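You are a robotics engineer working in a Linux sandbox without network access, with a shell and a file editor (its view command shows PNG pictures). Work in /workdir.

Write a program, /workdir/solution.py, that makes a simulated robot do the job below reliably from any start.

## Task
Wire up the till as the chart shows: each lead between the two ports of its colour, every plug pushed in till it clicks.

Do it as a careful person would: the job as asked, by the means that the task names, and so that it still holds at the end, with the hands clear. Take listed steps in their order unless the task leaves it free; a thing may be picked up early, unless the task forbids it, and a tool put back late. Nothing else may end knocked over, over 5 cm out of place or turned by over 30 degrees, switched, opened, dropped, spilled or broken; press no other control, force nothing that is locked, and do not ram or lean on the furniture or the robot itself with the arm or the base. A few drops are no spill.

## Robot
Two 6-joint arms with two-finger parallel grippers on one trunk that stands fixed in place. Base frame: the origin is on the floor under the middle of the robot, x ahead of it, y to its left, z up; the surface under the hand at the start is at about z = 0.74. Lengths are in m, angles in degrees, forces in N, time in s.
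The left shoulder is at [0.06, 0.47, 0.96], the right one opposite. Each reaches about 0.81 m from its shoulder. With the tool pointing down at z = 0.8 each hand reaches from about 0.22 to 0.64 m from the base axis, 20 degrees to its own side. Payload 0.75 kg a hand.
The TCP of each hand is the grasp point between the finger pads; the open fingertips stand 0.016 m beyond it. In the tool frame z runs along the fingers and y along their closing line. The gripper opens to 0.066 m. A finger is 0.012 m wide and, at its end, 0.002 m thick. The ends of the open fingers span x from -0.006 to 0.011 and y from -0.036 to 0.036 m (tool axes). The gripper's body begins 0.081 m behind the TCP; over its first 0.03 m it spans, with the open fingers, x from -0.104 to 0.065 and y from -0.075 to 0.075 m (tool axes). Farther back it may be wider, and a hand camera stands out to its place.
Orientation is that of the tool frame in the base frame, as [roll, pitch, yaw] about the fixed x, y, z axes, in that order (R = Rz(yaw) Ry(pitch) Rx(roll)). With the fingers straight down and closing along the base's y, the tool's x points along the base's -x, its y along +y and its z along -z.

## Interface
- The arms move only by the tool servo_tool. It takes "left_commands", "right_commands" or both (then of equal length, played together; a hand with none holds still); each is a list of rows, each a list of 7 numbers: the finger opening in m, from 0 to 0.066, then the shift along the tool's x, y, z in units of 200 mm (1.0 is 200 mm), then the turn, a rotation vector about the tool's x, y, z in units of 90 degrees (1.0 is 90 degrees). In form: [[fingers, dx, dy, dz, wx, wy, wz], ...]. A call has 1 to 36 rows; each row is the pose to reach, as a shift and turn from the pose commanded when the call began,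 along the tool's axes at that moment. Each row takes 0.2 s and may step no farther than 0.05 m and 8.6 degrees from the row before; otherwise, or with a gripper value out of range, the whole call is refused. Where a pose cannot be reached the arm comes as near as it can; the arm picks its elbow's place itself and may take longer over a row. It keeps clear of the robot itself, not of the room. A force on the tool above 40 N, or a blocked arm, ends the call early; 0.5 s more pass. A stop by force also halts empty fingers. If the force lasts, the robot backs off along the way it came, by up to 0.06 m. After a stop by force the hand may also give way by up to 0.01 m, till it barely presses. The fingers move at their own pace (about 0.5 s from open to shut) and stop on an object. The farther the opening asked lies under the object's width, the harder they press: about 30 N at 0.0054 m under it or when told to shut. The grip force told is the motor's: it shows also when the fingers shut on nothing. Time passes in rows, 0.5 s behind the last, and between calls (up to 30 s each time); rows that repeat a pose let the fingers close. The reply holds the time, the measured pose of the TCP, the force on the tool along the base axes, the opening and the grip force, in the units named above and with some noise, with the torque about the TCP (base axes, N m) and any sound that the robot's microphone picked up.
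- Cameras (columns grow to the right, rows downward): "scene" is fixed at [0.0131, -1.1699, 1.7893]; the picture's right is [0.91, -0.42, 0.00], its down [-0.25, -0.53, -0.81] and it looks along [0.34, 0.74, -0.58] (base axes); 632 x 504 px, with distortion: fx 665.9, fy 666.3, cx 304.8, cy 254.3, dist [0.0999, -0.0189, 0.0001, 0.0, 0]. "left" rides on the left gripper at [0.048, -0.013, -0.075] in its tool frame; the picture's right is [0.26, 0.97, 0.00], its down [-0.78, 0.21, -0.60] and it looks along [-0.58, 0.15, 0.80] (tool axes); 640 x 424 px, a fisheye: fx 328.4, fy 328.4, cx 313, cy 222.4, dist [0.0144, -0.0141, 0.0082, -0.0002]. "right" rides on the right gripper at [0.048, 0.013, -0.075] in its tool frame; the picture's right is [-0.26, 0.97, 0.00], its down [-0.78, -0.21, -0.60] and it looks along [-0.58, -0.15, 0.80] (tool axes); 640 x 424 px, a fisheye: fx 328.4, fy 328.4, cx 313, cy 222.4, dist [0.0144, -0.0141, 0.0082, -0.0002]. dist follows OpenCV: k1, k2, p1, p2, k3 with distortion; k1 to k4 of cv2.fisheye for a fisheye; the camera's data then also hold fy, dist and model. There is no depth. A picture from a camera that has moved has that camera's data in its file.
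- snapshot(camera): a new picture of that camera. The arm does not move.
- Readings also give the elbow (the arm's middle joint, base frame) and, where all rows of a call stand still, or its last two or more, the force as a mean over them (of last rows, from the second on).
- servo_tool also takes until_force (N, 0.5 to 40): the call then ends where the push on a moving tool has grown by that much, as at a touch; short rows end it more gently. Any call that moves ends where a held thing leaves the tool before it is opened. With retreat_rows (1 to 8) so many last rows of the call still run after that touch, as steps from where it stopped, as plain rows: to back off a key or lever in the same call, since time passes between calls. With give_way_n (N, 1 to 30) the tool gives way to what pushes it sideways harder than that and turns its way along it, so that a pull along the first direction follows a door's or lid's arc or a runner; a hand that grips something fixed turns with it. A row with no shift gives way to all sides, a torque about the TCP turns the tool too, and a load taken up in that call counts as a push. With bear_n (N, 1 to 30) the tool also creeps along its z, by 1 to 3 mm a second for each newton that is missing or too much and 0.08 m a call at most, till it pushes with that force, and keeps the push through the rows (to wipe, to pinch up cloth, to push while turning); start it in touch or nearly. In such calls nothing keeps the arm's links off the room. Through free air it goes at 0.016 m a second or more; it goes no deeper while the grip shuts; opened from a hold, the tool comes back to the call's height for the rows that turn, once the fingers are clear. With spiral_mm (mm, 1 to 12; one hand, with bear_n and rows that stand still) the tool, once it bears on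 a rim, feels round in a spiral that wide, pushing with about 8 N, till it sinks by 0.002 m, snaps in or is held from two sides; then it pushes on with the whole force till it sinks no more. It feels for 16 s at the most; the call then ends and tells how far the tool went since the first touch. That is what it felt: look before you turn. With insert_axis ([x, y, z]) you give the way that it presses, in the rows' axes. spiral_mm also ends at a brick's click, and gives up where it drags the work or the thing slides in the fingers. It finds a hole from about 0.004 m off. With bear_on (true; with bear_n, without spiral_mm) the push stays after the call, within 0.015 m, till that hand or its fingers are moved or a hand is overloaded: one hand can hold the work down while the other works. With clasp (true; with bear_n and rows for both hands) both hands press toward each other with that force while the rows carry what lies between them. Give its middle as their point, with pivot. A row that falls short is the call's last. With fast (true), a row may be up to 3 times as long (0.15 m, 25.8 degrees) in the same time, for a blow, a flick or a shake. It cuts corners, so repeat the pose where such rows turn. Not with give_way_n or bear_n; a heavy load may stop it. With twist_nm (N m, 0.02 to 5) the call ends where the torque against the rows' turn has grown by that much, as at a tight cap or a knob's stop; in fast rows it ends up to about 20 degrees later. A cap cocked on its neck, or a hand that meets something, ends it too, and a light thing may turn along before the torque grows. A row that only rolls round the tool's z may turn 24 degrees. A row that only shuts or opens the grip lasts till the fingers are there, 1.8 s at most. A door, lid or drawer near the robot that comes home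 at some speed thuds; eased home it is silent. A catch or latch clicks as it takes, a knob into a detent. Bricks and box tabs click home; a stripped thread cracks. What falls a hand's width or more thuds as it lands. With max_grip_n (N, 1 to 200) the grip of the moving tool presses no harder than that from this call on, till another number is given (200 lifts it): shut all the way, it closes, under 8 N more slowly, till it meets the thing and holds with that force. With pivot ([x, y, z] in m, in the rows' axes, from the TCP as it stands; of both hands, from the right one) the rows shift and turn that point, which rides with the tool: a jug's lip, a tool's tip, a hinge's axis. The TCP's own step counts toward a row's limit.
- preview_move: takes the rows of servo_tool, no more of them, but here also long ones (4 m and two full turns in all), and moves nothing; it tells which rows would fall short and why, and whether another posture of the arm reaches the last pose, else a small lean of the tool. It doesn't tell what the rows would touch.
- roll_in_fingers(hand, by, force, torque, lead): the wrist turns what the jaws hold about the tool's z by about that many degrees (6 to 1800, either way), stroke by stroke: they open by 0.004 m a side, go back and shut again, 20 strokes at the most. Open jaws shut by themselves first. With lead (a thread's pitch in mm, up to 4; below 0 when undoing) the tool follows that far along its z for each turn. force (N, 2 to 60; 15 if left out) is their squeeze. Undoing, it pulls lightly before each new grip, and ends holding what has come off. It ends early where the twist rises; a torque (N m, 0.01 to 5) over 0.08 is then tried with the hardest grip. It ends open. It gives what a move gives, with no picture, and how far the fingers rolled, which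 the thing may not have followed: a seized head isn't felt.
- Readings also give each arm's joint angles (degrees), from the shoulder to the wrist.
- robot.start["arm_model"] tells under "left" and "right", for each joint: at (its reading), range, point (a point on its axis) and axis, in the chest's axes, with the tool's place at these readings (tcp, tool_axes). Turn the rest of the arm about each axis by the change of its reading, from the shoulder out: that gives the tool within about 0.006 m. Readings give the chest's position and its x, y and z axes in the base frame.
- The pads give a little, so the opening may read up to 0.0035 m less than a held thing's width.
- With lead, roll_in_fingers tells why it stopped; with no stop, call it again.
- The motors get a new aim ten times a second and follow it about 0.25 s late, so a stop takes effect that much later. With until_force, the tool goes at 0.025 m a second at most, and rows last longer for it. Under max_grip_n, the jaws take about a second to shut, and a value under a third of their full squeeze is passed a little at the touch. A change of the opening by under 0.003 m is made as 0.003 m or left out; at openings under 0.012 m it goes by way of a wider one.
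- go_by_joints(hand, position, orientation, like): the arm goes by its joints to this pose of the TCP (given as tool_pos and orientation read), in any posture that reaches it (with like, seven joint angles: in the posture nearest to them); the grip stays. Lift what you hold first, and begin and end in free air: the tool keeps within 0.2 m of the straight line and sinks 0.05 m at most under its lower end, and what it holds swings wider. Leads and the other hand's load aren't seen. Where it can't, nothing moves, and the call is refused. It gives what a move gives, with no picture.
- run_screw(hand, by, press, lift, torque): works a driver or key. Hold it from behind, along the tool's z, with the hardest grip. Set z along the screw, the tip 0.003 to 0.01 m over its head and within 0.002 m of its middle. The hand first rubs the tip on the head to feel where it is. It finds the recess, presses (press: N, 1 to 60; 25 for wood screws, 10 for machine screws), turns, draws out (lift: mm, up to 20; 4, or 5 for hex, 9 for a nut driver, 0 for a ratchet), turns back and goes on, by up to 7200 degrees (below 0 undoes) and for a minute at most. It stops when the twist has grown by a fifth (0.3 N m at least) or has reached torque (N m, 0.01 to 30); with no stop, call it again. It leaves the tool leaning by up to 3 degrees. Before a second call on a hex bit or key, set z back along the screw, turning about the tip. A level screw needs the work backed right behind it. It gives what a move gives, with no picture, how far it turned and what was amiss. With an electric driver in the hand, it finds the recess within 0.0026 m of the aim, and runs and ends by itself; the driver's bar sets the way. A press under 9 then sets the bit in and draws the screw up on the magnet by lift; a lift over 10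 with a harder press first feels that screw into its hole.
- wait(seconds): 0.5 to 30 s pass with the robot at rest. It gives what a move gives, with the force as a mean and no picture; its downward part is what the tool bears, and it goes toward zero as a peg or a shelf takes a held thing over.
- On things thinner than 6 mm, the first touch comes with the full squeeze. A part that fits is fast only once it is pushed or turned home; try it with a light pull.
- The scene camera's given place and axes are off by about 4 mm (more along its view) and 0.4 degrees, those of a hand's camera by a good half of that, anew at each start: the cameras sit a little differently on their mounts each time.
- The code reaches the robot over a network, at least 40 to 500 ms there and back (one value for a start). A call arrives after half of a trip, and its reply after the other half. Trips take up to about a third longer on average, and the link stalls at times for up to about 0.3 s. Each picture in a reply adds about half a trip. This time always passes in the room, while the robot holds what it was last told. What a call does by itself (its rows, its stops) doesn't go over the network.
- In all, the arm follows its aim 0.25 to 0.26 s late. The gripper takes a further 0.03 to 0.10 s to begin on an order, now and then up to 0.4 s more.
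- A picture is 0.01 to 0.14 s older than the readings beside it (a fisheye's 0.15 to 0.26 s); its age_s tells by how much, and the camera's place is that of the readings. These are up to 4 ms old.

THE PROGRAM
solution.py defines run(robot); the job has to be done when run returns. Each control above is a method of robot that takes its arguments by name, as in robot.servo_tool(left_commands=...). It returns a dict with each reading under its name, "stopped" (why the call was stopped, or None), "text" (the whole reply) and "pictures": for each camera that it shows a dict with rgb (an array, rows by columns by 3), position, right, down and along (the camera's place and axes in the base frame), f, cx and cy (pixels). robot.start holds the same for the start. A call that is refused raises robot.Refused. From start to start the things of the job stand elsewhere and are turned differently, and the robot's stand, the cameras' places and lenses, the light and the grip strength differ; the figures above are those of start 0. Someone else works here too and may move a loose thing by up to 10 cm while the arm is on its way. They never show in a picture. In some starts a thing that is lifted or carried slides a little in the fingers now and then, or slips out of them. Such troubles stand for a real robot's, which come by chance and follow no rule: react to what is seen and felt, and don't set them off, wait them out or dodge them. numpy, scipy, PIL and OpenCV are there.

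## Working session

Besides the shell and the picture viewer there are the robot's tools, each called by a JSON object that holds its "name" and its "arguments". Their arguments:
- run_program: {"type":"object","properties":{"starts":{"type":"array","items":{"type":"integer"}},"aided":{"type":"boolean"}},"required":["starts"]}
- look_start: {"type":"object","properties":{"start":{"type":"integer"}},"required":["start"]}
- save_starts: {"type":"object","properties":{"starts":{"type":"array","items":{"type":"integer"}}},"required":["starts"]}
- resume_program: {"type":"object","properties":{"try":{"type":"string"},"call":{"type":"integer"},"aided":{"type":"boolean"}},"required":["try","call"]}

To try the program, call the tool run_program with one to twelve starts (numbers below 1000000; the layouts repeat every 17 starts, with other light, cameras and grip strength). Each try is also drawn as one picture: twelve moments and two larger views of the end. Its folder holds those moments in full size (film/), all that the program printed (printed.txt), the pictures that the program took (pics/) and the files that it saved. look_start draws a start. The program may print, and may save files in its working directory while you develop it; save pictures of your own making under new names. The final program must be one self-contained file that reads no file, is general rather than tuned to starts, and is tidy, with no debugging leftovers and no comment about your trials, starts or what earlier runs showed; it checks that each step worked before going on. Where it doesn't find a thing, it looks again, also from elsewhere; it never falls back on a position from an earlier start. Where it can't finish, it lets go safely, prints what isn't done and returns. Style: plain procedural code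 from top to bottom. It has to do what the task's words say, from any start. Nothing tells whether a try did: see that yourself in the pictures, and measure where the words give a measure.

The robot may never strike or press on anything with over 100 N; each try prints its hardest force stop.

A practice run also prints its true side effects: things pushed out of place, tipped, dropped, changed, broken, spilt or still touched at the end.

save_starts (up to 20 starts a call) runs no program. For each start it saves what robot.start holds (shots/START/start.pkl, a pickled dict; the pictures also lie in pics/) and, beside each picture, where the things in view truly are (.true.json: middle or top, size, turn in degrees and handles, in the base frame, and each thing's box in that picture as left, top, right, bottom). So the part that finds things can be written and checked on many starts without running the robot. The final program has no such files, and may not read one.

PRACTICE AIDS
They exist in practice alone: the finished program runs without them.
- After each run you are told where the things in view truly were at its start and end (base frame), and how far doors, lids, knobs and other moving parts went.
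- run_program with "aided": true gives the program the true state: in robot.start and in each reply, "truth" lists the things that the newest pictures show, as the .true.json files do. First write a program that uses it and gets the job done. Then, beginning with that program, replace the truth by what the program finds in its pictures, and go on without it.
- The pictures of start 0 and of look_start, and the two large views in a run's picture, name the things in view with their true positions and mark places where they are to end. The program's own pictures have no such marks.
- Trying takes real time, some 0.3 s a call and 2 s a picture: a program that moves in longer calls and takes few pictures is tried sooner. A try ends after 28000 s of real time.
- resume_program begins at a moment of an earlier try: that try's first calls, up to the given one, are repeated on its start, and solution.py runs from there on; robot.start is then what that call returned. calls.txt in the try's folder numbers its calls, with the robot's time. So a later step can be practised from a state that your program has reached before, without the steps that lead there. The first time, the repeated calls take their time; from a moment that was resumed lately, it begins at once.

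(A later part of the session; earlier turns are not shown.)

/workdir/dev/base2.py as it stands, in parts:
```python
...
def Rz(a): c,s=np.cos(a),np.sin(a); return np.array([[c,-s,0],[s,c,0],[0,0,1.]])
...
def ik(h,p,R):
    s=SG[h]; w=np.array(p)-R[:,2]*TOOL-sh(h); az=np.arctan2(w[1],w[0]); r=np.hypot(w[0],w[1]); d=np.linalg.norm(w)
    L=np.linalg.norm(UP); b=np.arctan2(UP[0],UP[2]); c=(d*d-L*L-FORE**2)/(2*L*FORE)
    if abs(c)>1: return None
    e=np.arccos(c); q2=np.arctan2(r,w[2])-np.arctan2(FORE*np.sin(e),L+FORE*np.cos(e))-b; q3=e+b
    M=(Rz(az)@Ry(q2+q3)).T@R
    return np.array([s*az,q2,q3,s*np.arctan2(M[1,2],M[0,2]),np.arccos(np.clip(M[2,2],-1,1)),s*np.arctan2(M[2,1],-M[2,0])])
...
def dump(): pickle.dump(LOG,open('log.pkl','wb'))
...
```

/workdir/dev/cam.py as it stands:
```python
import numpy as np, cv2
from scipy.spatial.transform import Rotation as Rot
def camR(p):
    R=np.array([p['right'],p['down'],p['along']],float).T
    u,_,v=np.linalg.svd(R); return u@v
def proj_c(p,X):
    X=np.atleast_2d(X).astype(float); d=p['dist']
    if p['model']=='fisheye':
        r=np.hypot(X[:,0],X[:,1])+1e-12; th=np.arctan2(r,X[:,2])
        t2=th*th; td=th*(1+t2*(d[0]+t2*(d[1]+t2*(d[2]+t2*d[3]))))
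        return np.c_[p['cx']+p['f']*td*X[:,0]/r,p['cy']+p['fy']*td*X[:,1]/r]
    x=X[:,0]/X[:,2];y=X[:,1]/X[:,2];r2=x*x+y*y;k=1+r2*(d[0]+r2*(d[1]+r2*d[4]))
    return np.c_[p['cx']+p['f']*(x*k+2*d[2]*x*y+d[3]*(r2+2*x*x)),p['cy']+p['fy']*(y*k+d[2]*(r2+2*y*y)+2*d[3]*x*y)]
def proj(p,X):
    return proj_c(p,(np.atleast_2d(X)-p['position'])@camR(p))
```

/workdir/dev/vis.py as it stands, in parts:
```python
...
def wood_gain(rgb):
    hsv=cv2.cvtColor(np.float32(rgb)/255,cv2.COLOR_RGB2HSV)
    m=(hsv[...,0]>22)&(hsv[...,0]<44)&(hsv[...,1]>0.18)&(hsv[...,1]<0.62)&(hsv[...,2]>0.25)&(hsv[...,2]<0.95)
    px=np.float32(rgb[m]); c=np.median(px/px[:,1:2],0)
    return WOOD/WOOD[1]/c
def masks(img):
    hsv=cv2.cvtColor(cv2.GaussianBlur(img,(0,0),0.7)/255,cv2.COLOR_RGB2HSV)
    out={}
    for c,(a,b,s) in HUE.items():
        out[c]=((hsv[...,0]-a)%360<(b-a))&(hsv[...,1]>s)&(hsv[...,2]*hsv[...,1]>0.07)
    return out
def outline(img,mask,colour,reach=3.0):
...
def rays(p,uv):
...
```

{"name": "run_program", "arguments": {"starts": [0,7], "aided": true}}

```text
start 0: the program ran to its end; ended at 359 s after 189 calls; force stops 0; side effects: none; picture: runs/004_start0/film.png
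truly, at the start (base frame, m): yellow lead middle [0.45, 0.235, 0.743]; yellow plug middle [0.405, 0.101, 0.746], turned 164.0 degrees; yellow plug middle [0.451, 0.087, 0.746], turned 164.0 degrees; red lead middle [0.376, 0.342, 0.743]; red plug middle [0.338, 0.202, 0.746], turned 174.0 degrees; red plug middle [0.386, 0.197, 0.746], turned 175.0 degrees; blue lead middle [0.28, -0.233, 0.743]; blue plug middle [0.259, -0.089, 0.746], turned -1.0 degrees; blue plug middle [0.307, -0.09, 0.746], turned -1.0 degrees; green lead middle [0.364, -0.125, 0.743]; green plug middle [0.276, -0.01, 0.746], turned 26.0 degrees; green plug middle [0.319, 0.011, 0.746], turned 26.0 degrees; receipt printer middle [0.582, 0.152, 0.807], turned -90.0 degrees; till computer middle [0.619, -0.083, 0.868], turned -90.0 degrees
truly, at the end (base frame, m): yellow lead middle [0.45, 0.235, 0.743]; yellow plug middle [0.405, 0.101, 0.746], turned 164.0 degrees; yellow plug middle [0.451, 0.087, 0.746], turned 164.0 degrees; red lead middle [0.376, 0.342, 0.743]; red plug middle [0.338, 0.202, 0.746], turned 174.0 degrees; red plug middle [0.386, 0.197, 0.746], turned 175.0 degrees; blue lead middle [0.28, -0.233, 0.743]; blue plug middle [0.259, -0.089, 0.746], turned -1.0 degrees; blue plug middle [0.307, -0.09, 0.746], turned -1.0 degrees; green lead middle [0.364, -0.125, 0.743]; green plug middle [0.276, -0.01, 0.746], turned 26.0 degrees; green plug middle [0.319, 0.011, 0.746], turned 26.0 degrees; till computer middle [0.619, -0.083, 0.868], turned -90.0 degrees; counter scale middle [0.572, -0.367, 0.788], turned -115.0 degrees; receipt printer middle [0.582, 0.152, 0.807], turned -90.0 degrees; cash drawer middle [0.638, 0.382, 0.785], turned -91.0 degrees
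-6.3] dq [ 0.1  1.  -0.6  1.   0.4 -0.6] F [7.1, 9.8, -3.1] w 0.0661 None []
step1 0 right t 319.6 err [-2.9  0.4 -8.4] dq [ 0.2  1.3 -0.4  0.9  0.4 -0.5] F [6.6, 10.4, -3.6] w 0.0661 None []
step1 -2 right t 320.9 err [-3.2  0.  -9. ] dq [ 0.1  1.4 -0.4  1.   0.5 -0.5] F [6.9, 10.1, -5.6] w 0.0661 None []
step1 -4 right t 322.3 err [-2.5  0.1 -9.9] dq [ 0.   1.5 -0.5  0.9  0.4 -0.5] F [8.1, 10.5, -5.0] w 0.0661 None []
step0 0 right t 323.8 err [-2.8 -3.5 -9.6] dq [-0.2  1.   0.3  0.8 -0.  -0.7] F [2.2, 1.3, -5.2] w 0.0661 None []
step0 2 right t 325.1 err [-3.9 -2.3 -8.3] dq [ 0.   0.8  0.4  0.7 -0.1 -0.4] F [-3.4, -3.1, -4.8] w 0.0661 None []
step0 4 right t 326.5 err [-3.8 -1.7 -7. ] dq [ 0.   0.6  0.3  0.8 -0.2 -0.5] F [-3.0, -2.7, -4.8] w 0.0661 None []
step0 6 right t 327.9 err [-3.7 -1.6 -5.5] dq [ 0.   0.4  0.5  0.8 -0.2 -0.5] F [-3.8, -4.7, -3.7] w 0.0661 None []
step0 8 right t 329.2 err [-2.7  0.  -2.8] dq [ 0.   0.2  0.2  0.7 -0.1 -0.5] F [-4.7, -4.9, -1.7] w 0.0661 None []
step0 12 right t 330.6 err [-2.7  0.2 -0.5] dq [ 0.  -0.2  0.3  0.7 -0.2 -0.5] F [-5.8, -6.1, -1.0] w 0.0661 None []
step0 16 right t 332.0 err [-1.6  1.   2.8] dq [ 0.1 -0.5  0.3  0.8 -0.1 -0.6] F [-7.5, -7.5, 1.0] w 0.0661 None []
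step0 20 right t 333.6 err [-0.9  1.7  5.6] dq [ 0.1 -0.8  0.2  0.8 -0.  -0.6] F [-8.3, -8.2, 1.9] w 0.0661 None []
step0 16 right t 335.0 err [2.9 2.  5.5] dq [-0.3 -0.4 -0.5  1.   0.2 -1. ] F [2.5, 1.1, 3.1] w 0.0661 None []
step0 12 right t 336.4 err [2.  0.9 2. ] dq [-0.3 -0.1 -0.5  0.9  0.3 -0.9] F [4.0, 3.7, 1.7] w 0.0661 None []
step0 8 right t 337.8 err [ 0.9  0.9 -0.6] dq [-0.2  0.3 -0.6  0.9  0.4 -0.9] F [4.8, 5.9, -0.7] w 0.0661 None []
step0 6 right t 339.2 err [ 0.6 -0.2 -2.2] dq [-0.3  0.5 -0.5  1.   0.3 -0.9] F [6.0, 7.1, 0.2] w 0.0661 None []
step0 4 right t 340.6 err [ 0.2 -0.2 -3.7] dq [-0.2  0.7 -0.6  1.   0.3 -0.8] F [6.5, 7.1, -1.8] w 0.0661 None []
step0 2 right t 341.9 err [ 0.1 -0.9 -5.1] dq [-0.3  0.9 -0.5  1.   0.4 -1. ] F [6.7, 7.3, -3.0] w 0.0661 None []
step0 0 right t 343.5 err [ 0.3 -0.9 -6.1] dq [-0.3  1.  -0.5  1.   0.4 -1. ] F [6.5, 7.6, -3.3] w 0.0661 None []
step0 -2 right t 344.9 err [-0.4 -0.9 -7.2] dq [-0.2  1.1 -0.6  0.9  0.3 -0.8] F [8.0, 8.2, -4.1] w 0.0661 None []
step0 -4 right t 346.3 err [-0.2 -0.7 -7.8] dq [-0.2  1.3 -0.7  0.9  0.4 -0.9] F [7.8, 8.2, -3.7] w 0.0661 None []
[0.3873, -0.1508, 0.8124] [7.1, 8.3, -4.0]
[0.387, -0.1509, 0.8125] [5.1, 6.2, -3.6]
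[0.3868, -0.1509, 0.8129] [4.5, 5.0, -4.3]

start 7: the program ran to its end; ended at 353 s after 189 calls; force stops 0; side effects: none; picture: runs/004_start7/film.png
truly, at the start (base frame, m): yellow lead middle [0.348, 0.148, 0.743]; yellow plug middle [0.341, 0.002, 0.746], turned -173.0 degrees; yellow plug middle [0.389, 0.007, 0.746], turned -173.0 degrees; red lead middle [0.239, 0.197, 0.743]; red plug middle [0.235, 0.052, 0.746], turned -172.0 degrees; red plug middle [0.283, 0.059, 0.746], turned -172.0 degrees; blue lead middle [0.252, -0.198, 0.743]; blue plug middle [0.239, -0.054, 0.746], turned -4.0 degrees; blue plug middle [0.287, -0.057, 0.746], turned -4.0 degrees; green lead middle [0.364, -0.21, 0.743]; green plug middle [0.341, -0.067, 0.746], turned 0.0 degrees; green plug middle [0.389, -0.067, 0.746], turned 0.0 degrees; till computer middle [0.592, -0.145, 0.868], turned -87.0 degrees; receipt printer middle [0.555, 0.078, 0.807], turned -90.0 degrees; counter scale middle [0.584, -0.413, 0.788], turned -93.0 degrees; cash drawer middle [0.631, 0.317, 0.785], turned -88.0 degrees
truly, at the end (base frame, m): yellow lead middle [0.348, 0.148, 0.743]; yellow plug middle [0.341, 0.002, 0.746], turned -173.0 degrees; yellow plug middle [0.389, 0.007, 0.746], turned -173.0 degrees; red lead middle [0.239, 0.197, 0.743]; red plug middle [0.235, 0.052, 0.746], turned -172.0 degrees; red plug middle [0.283, 0.059, 0.746], turned -172.0 degrees; blue lead middle [0.252, -0.198, 0.743]; blue plug middle [0.239, -0.054, 0.746], turned -4.0 degrees; blue plug middle [0.287, -0.057, 0.746], turned -4.0 degrees; green lead middle [0.364, -0.21, 0.743]; green plug middle [0.341, -0.067, 0.746], turned 0.0 degrees; green plug middle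 [0.389, -0.067, 0.746], turned 0.0 degrees; till computer middle [0.592, -0.145, 0.868], turned -87.0 degrees; receipt printer middle [0.555, 0.078, 0.807], turned -90.0 degrees; counter scale middle [0.584, -0.413, 0.788], turned -93.0 degrees; cash drawer middle [0.631, 0.317, 0.785], turned -88.0 degrees
3.7 err [-1.  -0.2 -6.9] dq [ 0.2  1.2 -0.4 -0.3  0.3  0.5] F [6.0, 9.3, -3.4] w 0.066 None []
step1 0 right t 315.1 err [-1.9 -0.6 -8.5] dq [ 0.3  1.3 -0.3 -0.3  0.3  0.6] F [6.4, 11.8, -4.4] w 0.066 None []
step1 -2 right t 316.4 err [-1.3 -0.7 -8.6] dq [ 0.3  1.3 -0.4 -0.3  0.3  0.5] F [7.1, 11.2, -5.5] w 0.066 None []
step1 -4 right t 317.7 err [-1.1 -0.7 -8.2] dq [ 0.1  1.3 -0.4 -0.2  0.3  0.4] F [7.2, 10.2, -5.5] w 0.066 None []
step0 0 right t 319.0 err [-1.4 -4.7 -8. ] dq [-0.2  0.8  0.4 -0.3 -0.   0.3] F [-0.3, -0.8, -5.9] w 0.066 None []
step0 2 right t 320.4 err [-2.2 -3.3 -6.6] dq [ 0.1  0.6  0.4 -0.4 -0.1  0.5] F [-3.1, -3.9, -4.8] w 0.066 None []
step0 4 right t 321.9 err [-2.7 -2.6 -5.4] dq [ 0.2  0.5  0.5 -0.5  0.   0.4] F [-4.7, -4.2, -3.7] w 0.066 None []
step0 6 right t 323.2 err [-2.6 -3.  -4.5] dq [ 0.2  0.3  0.6 -0.5 -0.   0.5] F [-4.1, -4.5, -3.0] w 0.066 None []
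step0 8 right t 324.6 err [-1.7 -2.2 -2.5] dq [ 0.1  0.1  0.4 -0.5  0.   0.4] F [-4.8, -6.0, -3.0] w 0.066 None []
step0 12 right t 326.0 err [-1.9 -1.8 -0.3] dq [ 0.2 -0.3  0.6 -0.5 -0.1  0.5] F [-5.5, -5.7, -1.9] w 0.066 None []
step0 16 right t 327.4 err [-1.3 -0.6  2.7] dq [ 0.2 -0.6  0.5 -0.4 -0.   0.5] F [-5.4, -6.1, 2.2] w 0.066 None []
step0 20 right t 328.7 err [-0.9  0.   4.9] dq [ 0.2 -0.8  0.4 -0.4 -0.   0.4] F [-6.6, -8.8, 0.3] w 0.066 None []
step0 16 right t 330.1 err [2.9 0.5 4.9] dq [-0.2 -0.5 -0.2 -0.1  0.1  0.1] F [-0.4, -0.6, 2.4] w 0.066 None []
step0 12 right t 331.4 err [2.9 1.3 3. ] dq [-0.1 -0.1 -0.4 -0.1  0.2  0.1] F [3.9, 3.8, 1.2] w 0.066 None []
step0 8 right t 332.9 err [2.2 0.5 0.1] dq [-0.1  0.2 -0.5 -0.2  0.2  0.2] F [4.8, 4.6, -1.0] w 0.066 None []
step0 6 right t 334.2 err [ 1.8 -0.7 -1.7] dq [-0.1  0.4 -0.4 -0.3  0.3  0.3] F [5.0, 6.6, -0.1] w 0.066 None []
step0 4 right t 335.7 err [ 1.3 -1.4 -3.1] dq [-0.2  0.6 -0.3 -0.3  0.2  0.2] F [5.8, 7.7, -1.4] w 0.066 None []
step0 2 right t 337.0 err [ 1.  -1.3 -4.5] dq [-0.1  0.7 -0.3 -0.3  0.2  0.3] F [5.9, 7.3, -2.0] w 0.066 None []
step0 0 right t 338.3 err [ 0.6 -1.7 -5.2] dq [-0.1  0.9 -0.3 -0.3  0.2  0.3] F [6.4, 8.0, -2.3] w 0.066 None []
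step0 -2 right t 339.7 err [ 0.5 -0.7 -5.7] dq [-0.   1.  -0.4 -0.3  0.2  0.4] F [6.9, 8.9, -3.2] w 0.066 None []
step0 -4 right t 341.0 err [ 0.4 -1.7 -7. ] dq [-0.1  1.1 -0.4 -0.3  0.3  0.3] F [7.6, 9.5, -4.2] w 0.066 None []
[0.3609, -0.152, 0.8132] [6.0, 7.5, -4.2]
[0.3607, -0.1523, 0.8138] [4.0, 5.3, -3.2]
[0.3605, -0.1522, 0.8142] [3.6, 5.4, -2.9]
```

```bash
cd /workdir; grep step runs/004_start0/printed.txt | head -34 | cut -c1-120; python3 - <<'E'
import sys; sys.path.insert(0,'dev')
from base2 import *
for s in (0,7):
    L=pickle.load(open(f'runs/004_start{s}/log.pkl','rb'))
    for h in ('left','right'):
        prev=None; rows=[]
        for i,d in enumerate(L):
            if d['tag']!='move': continue
            qc=np.degrees(ik(h,*d['cmd'][h]))
            if prev is not None and np.abs(qc-prev).max()>3:
                rows.append(np.r_[qc-prev,np.array(d[h+'_joint angles'])[J]-qc])
            prev=qc
        A=np.array(rows)
        for j in range(6):
            u=A[A[:,j]>3,6+j]; v=A[A[:,j]<-3,6+j]
            print(s,h,j,'up %.2f+-%.2f  down %.2f+-%.2f'%(u.mean(),u.std(),v.mean(),v.std()))
E
```

```text
step2 0 right t 275.8 err [-1.6  0.7  4.9] dq [-0.  -0.9  0.5  0.6 -0.1 -0.6] F [-7.9, -8.3, 0.9] w 0.0661 None []
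step2 2 right t 277.2 err [-2.   0.2  2.9] dq [-0.  -0.7  0.4  0.7 -0.1 -0.5] F [-6.9, -7.2, 0.6] w 0.0661 None []
step2 4 right t 278.6 err [-1.8  0.3  1.3] dq [-0.  -0.5  0.3  0.7 -0.2 -0.4] F [-5.2, -7.3, 0.3] w 0.0661 None []
step2 6 right t 280.0 err [-2.2 -0.2 -0.2] dq [-0.  -0.2  0.3  0.7 -0.1 -0.5] F [-4.6, -6.0, -0.8] w 0.0661 None []
step2 8 right t 281.4 err [-2.2 -0.4 -1.7] dq [-0.   0.   0.2  0.7  0.  -0.5] F [-3.5, -3.9, -1.8] w 0.0661 None []
step2 12 right t 282.8 err [-2.9 -1.4 -5.7] dq [-0.   0.5  0.3  0.6 -0.  -0.4] F [-1.9, -0.9, -3.6] w 0.0661 None []
step2 16 right t 284.2 err [-3.3 -1.9 -9.3] dq [-0.   0.9  0.3  0.6 -0.2 -0.4] F [-1.7, -1.9, -5.9] w 0.0661 None []
step2 20 right t 285.6 err [ -3.9  -3.  -12.6] dq [-0.   1.4  0.3  0.7 -0.1 -0.5] F [-0.8, -1.0, -7.1] w 0.0661 None []
step2 16 right t 287.0 err [-3.4 -2.3 -7.9] dq [-0.   0.8  0.   0.8  0.3 -0.8] F [1.8, 2.0, -3.1] w 0.0661 None []
step2 12 right t 288.3 err [-1.9 -0.5 -3.3] dq [-0.   0.4 -0.1  0.8  0.3 -0.7] F [1.3, 2.0, -0.6] w 0.0661 None []
step2 8 right t 289.7 err [-0.7  0.9  1.3] dq [-0.  -0.1 -0.3  0.9  0.4 -0.8] F [0.3, 1.2, 1.3] w 0.0661 None []
step2 6 right t 291.1 err [-0.2  1.4  3.3] dq [-0.  -0.3 -0.3  1.   0.4 -0.8] F [2.3, 3.0, 2.3] w 0.0661 None []
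step2 4 right t 292.7 err [0.2 2.2 5.2] dq [-0.  -0.6 -0.3  0.9  0.3 -0.8] F [0.6, 2.1, 4.1] w 0.0661 None []
step2 2 right t 294.2 err [1.1 3.  7.3] dq [-0.  -0.8 -0.4  0.9  0.3 -0.8] F [1.9, 2.4, 4.2] w 0.0661 None []
step2 0 right t 295.6 err [0.8 2.9 7.1] dq [-0.  -0.7 -0.3  0.9  0.4 -0.8] F [-0.6, -0.4, 4.6] w 0.0661 None []
step2 -2 right t 296.9 err [1.3 3.1 8. ] dq [-0.  -0.9 -0.4  0.9  0.2 -0.8] F [1.5, 1.3, 4.6] w 0.0661 None []
step2 -4 right t 298.4 err [1.  2.8 7.4] dq [-0.  -0.8 -0.3  0.9  0.4 -0.9] F [-0.4, 0.7, 3.9] w 0.0661 None []
step1 0 right t 299.8 err [0.7 2.5 3.1] dq [-0.  -0.3 -0.2  0.7 -0.1 -0.5] F [-1.3, -1.8, 0.1] w 0.0661 None []
step1 2 right t 301.2 err [ 0.1 -0.2  2.9] dq [-0.2 -0.5  0.2  0.8 -0.1 -0.6] F [-4.5, -6.0, 0.2] w 0.0661 None []
step1 4 right t 302.5 err [0.  0.  4.2] dq [-0.2 -0.7  0.2  0.7  0.  -0.6] F [-5.9, -9.7, 1.8] w 0.0661 None []
step1 6 right t 303.9 err [ 0.  -0.6  5.3] dq [-0.2 -0.9  0.4  0.7 -0.  -0.7] F [-6.8, -9.3, 1.2] w 0.0661 None []
step1 8 right t 305.2 err [-0.2  0.   5.6] dq [-0.1 -0.9  0.2  0.7  0.1 -0.8] F [-6.9, -9.2, 1.2] w 0.0661 None []
step1 12 right t 306.6 err [ 0.2 -0.   5.8] dq [-0.2 -0.9  0.2  0.8  0.  -0.8] F [-8.0, -9.4, 2.1] w 0.0661 None []
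step1 16 right t 308.0 err [ 0.5 -0.1  5.2] dq [-0.3 -0.8  0.2  0.6 -0.  -0.7] F [-7.1, -9.7, 1.2] w 0.0661 None []
step1 20 right t 309.4 err [ 0.2 -0.3  5.4] dq [-0.2 -0.9  0.3  0.6 -0.1 -0.7] F [-6.6, -10.3, 1.7] w 0.0661 None []
step1 16 right t 310.9 err [0.6 3.3 5.1] dq [ 0.  -0.4 -0.5  0.7  0.3 -0.6] F [1.9, 3.6, 3.7] w 0.0661 None []
step1 12 right t 312.3 err [-0.4  2.6  1.6] dq [ 0.1  0.  -0.5  0.9  0.3 -0.5] F [4.0, 5.0, 1.8] w 0.0661 None []
step1 8 right t 313.6 err [-1.5  1.7 -2.2] dq [ 0.1  0.5 -0.5  1.   0.5 -0.5] F [4.5, 7.7, -0.5] w 0.0661 None []
step1 6 right t 315.2 err [-1.6  1.5 -3.6] dq [ 0.1  0.7 -0.5  0.9  0.5 -0.5] F [4.6, 8.1, -2.1] w 0.0661 None []
step1 4 right t 316.7 err [-2.2  1.8 -4.7] dq [ 0.1  0.8 -0.6  1.   0.5 -0.4] F [5.7, 8.7, -2.8] w 0.0661 None []
step1 2 right t 318.1 err [-1.8  1.3 -6.3] dq [ 0.1  1.  -0.6  1.   0.4 -0.6] F [7.1, 9.8, -3.1] w 0.0661 None []
step1 0 right t 319.6 err [-2.9  0.4 -8.4] dq [ 0.2  1.3 -0.4  0.9  0.4 -0.5] F [6.6, 10.4, -3.6] w 0.0661 None []
step1 -2 right t 320.9 err [-3.2  0.  -9. ] dq [ 0.1  1.4 -0.4  1.   0.5 -0.5] F [6.9, 10.1, -5.6] w 0.0661 None []
step1 -4 right t 322.3 err [-2.5  0.1 -9.9] dq [ 0.   1.5 -0.5  0.9  0.4 -0.5] F [8.1, 10.5, -5.0] w 0.0661 None []
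0 left 0 up -0.11+-0.10  down 0.17+-0.11
0 left 1 up -0.20+-0.26  down 1.55+-0.37
0 left 2 up -0.46+-0.21  down -0.18+-0.48
0 left 3 up -0.15+-0.19  down 0.07+-0.17
0 left 4 up 0.23+-0.31  down 0.28+-0.21
0 left 5 up -0.19+-0.12  down 0.20+-0.16
0 right 0 up -0.19+-0.09  down 0.02+-0.15
0 right 1 up -0.84+-0.22  down 1.06+-0.32
0 right 2 up -0.31+-0.11  down 0.49+-0.32
0 right 3 up 0.09+-0.22  down 0.42+-0.36
0 right 4 up -0.17+-0.29  down 0.24+-0.15
0 right 5 up -0.39+-0.33  down 0.03+-0.24
7 left 0 up -0.12+-0.09  down 0.26+-0.12
7 left 1 up -0.38+-0.21  down 1.46+-0.46
7 left 2 up -0.52+-0.12  down 0.07+-0.35
7 left 3 up -0.32+-0.32  down -0.01+-0.29
7 left 4 up -0.05+-0.26  down 0.29+-0.15
7 left 5 up -0.12+-0.19  down 0.27+-0.25
7 right 0 up -0.07+-0.04  down 0.19+-0.07
7 right 1 up -0.80+-0.21  down 1.15+-0.53
7 right 2 up -0.28+-0.14  down 0.60+-0.39
7 right 3 up -0.37+-0.44  down -0.04+-0.19
7 right 4 up -0.13+-0.33  down 0.06+-0.15
7 right 5 up -0.06+-0.21  down 0.24+-0.39
```

```bash
cd /workdir; cat > dev/geo.py <<'E'
import sys; sys.path.insert(0,'dev')
from base2 import *
from vis import *
from cam import camR, proj_c
from scipy.optimize import least_squares
import scipy.sparse as sp
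COL=['yellow','red','blue','green']
DEV={'cash drawer':0.142,'receipt printer':0.09,'till computer':0.1,'counter scale':0.1}
PORTS=[('cash drawer','yellow',-0.075),('receipt printer','yellow',0.046),('receipt printer','red',0),('receipt printer','blue',-0.046),
 ('till computer','blue',0.065),('till computer','red',0),('till computer','green',-0.065),('counter scale','green',0.05)]
def sd_rect(a,b,w,h,r):
    x=np.abs(a)-w+r;y=np.abs(b)-h+r
    return np.hypot(np.maximum(x,0),np.maximum(y,0))+np.minimum(np.maximum(x,y),0)-r
def sd_plug(P,d):
    L,w,h,r,lb,r0,r1=d
    q=np.abs(P)-np.array([L,w,h])+r
    body=np.linalg.norm(np.maximum(q,0),axis=-1)+np.minimum(q.max(-1),0)-r
    s=-P[...,0]-L; rad=np.hypot(P[...,1],P[...,2])
    boot=np.maximum(rad-(r0+(r1-r0)*s/lb),np.maximum(s-lb,-s-0.002))
    return np.minimum(body,boot)
def ray_plug(o,d,dim):
    t0=-(d@o); span=0.03; t=t0
    for n in (21,9,9):
        ts=t[:,None]+np.linspace(-span,span,n); s=sd_plug(o+ts[...,None]*d[:,None],dim); k=s.argmin(1); t=ts[np.arange(len(t)),k]; span=2*span/(n-1)
    return s.min(1),t
def load(run):
    L=pickle.load(open(run+'/log.pkl','rb')); G={h:wood_gain(L[0]['pictures'][h]['rgb']) for h in('left','right')}
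    T={}
    for d in L:
        for t in d.get('truth',[]):
            if 'lead' not in t['name']: T.setdefault((t['name'],tuple(np.round(t['centre'],3))),t)
    V=[]
    for i,d in enumerate(L):
        if d['tag']!='snap': continue
        h=list(d['pictures'])[0]; p=d['pictures'][h]; img=np.float32(p['rgb']*G[h]); M=masks(img)
        E={}
        for c in COL:
            e,n=outline(img,M[c],c); E[c]=(e,rays(p,e),rays(p,e+n)) if len(e) else (e,np.zeros((0,3)),np.zeros((0,3)))
        V.append(dict(h=h,p=p,M=M,E=E,o=np.array(p['position']),R=camR(p),read=L[i+1] if L[i+1]['tag']=='after' else L[i-1],before=L[i-1],cmd=d['cmd'][h],prev=[x for x in L[:i-1] if x['tag'] in('move','start')][-1]))
    return L,list(T.values()),V
E
cat > dev/t3.py <<'E'
from geo import *
run=sys.argv[1]
L,T,V=load(run)
dev={t['name']:t for t in T if t['name'] in DEV}; plugs=[t for t in T if 'plug' in t['name']]
def portC(k,lat=None,z=0.785):
    n,c,l=PORTS[k]; t=dev[n]; R=Rz(np.radians(t['yaw']+90))
    return np.array([*t['centre'][:2],0])+R@[-DEV[n],l if lat is None else lat,z],R
pts=[(PORTS[k][1],portC(k)[0]) for k in range(8)]+[(t['name'].split()[0],np.array(t['centre'])) for t in plugs]
out=[]
for v in V:
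    B={}
    for c in COL:
        m=ndi.binary_fill_holes(v['M'][c]); B[c]=cv2.GaussianBlur(np.float32(m),(0,0),5)
    best=None
    X=np.array([x for c,x in pts])-v['o']
    def sc(w):
        uv=proj_c(v['p'],X@(v['R']@Rot.from_rotvec(np.radians(w)).as_matrix()))
        return sum(ndi.map_coordinates(B[c],[[u[1]],[u[0]]],order=1)[0] for (c,_),u in zip(pts,uv))
    g=np.arange(-6,6.1,1.5); W=np.array(np.meshgrid(g,g,g)).reshape(3,-1).T
    Rs=Rot.from_rotvec(np.radians(W)).as_matrix()
    uv=proj_c(v['p'],np.einsum('pi,nij->npj',X@v['R'],Rs).reshape(-1,3)).reshape(len(W),-1,2)
    s=sum(ndi.map_coordinates(B[c],[uv[:,k,1],uv[:,k,0]],order=1) for k,(c,_) in enumerate(pts))
    v['R1']=v['R']@Rs[s.argmax()]
    im=np.ascontiguousarray(v['p']['rgb'][:,:,::-1])
    for u in uv[s.argmax()]: cv2.circle(im,tuple(np.int32(u)),3,(255,0,255),-1)
    out.append(im); del v['M']
pickle.dump((T,V),open(run+'/views.pkl','wb'))
sel=out[::4][:12]
while len(sel)<12: sel.append(sel[0]*0)
cv2.imwrite('out/a.png',np.vstack([np.hstack(sel[i:i+3]) for i in range(0,12,3)]))
E
cd /workdir; PYTHONPATH=dev python3 dev/t3.py runs/004_start7; PYTHONPATH=dev python3 dev/t3.py runs/004_start0
```

```text
Traceback (most recent call last):
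  File "/workdir/dev/t3.py", line 1, in <module>
    from geo import *
  File "/workdir/dev/geo.py", line 2, in <module>
    from base2 import *
  File "/workdir/dev/base2.py", line 1, in <module>
    import numpy as np, cv2, pickle, time
ModuleNotFoundError: No module named 'cv2'
Traceback (most recent call last):
  File "/workdir/dev/t3.py", line 1, in <module>
    from geo import *
  File "/workdir/dev/geo.py", line 2, in <module>
    from base2 import *
  File "/workdir/dev/base2.py", line 1, in <module>
    import numpy as np, cv2, pickle, time
ModuleNotFoundError: No module named 'cv2'
```

View /workdir/out/a.png

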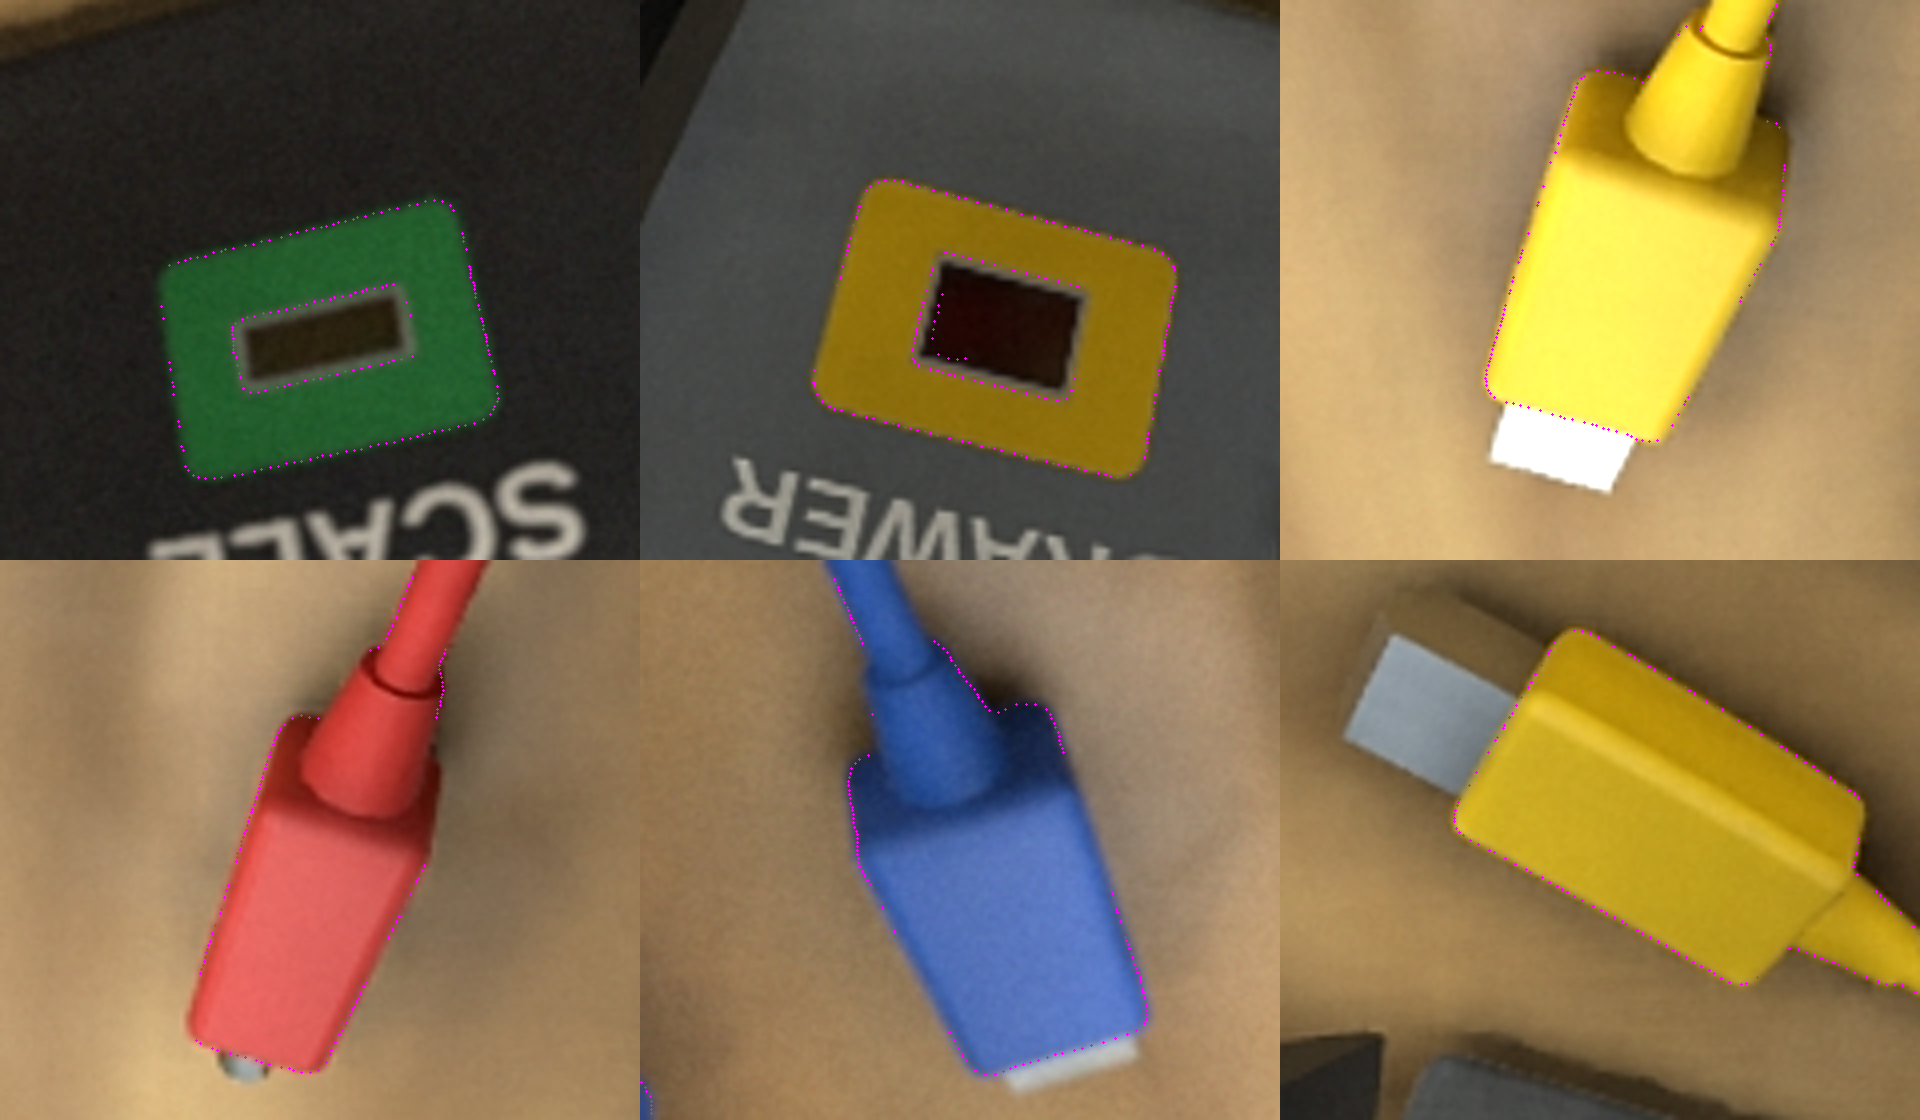

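```bash
cd /workdir; python3 dev/t3.py runs/004_start7; python3 dev/t3.py runs/004_start0
```

```text
(no output)
```

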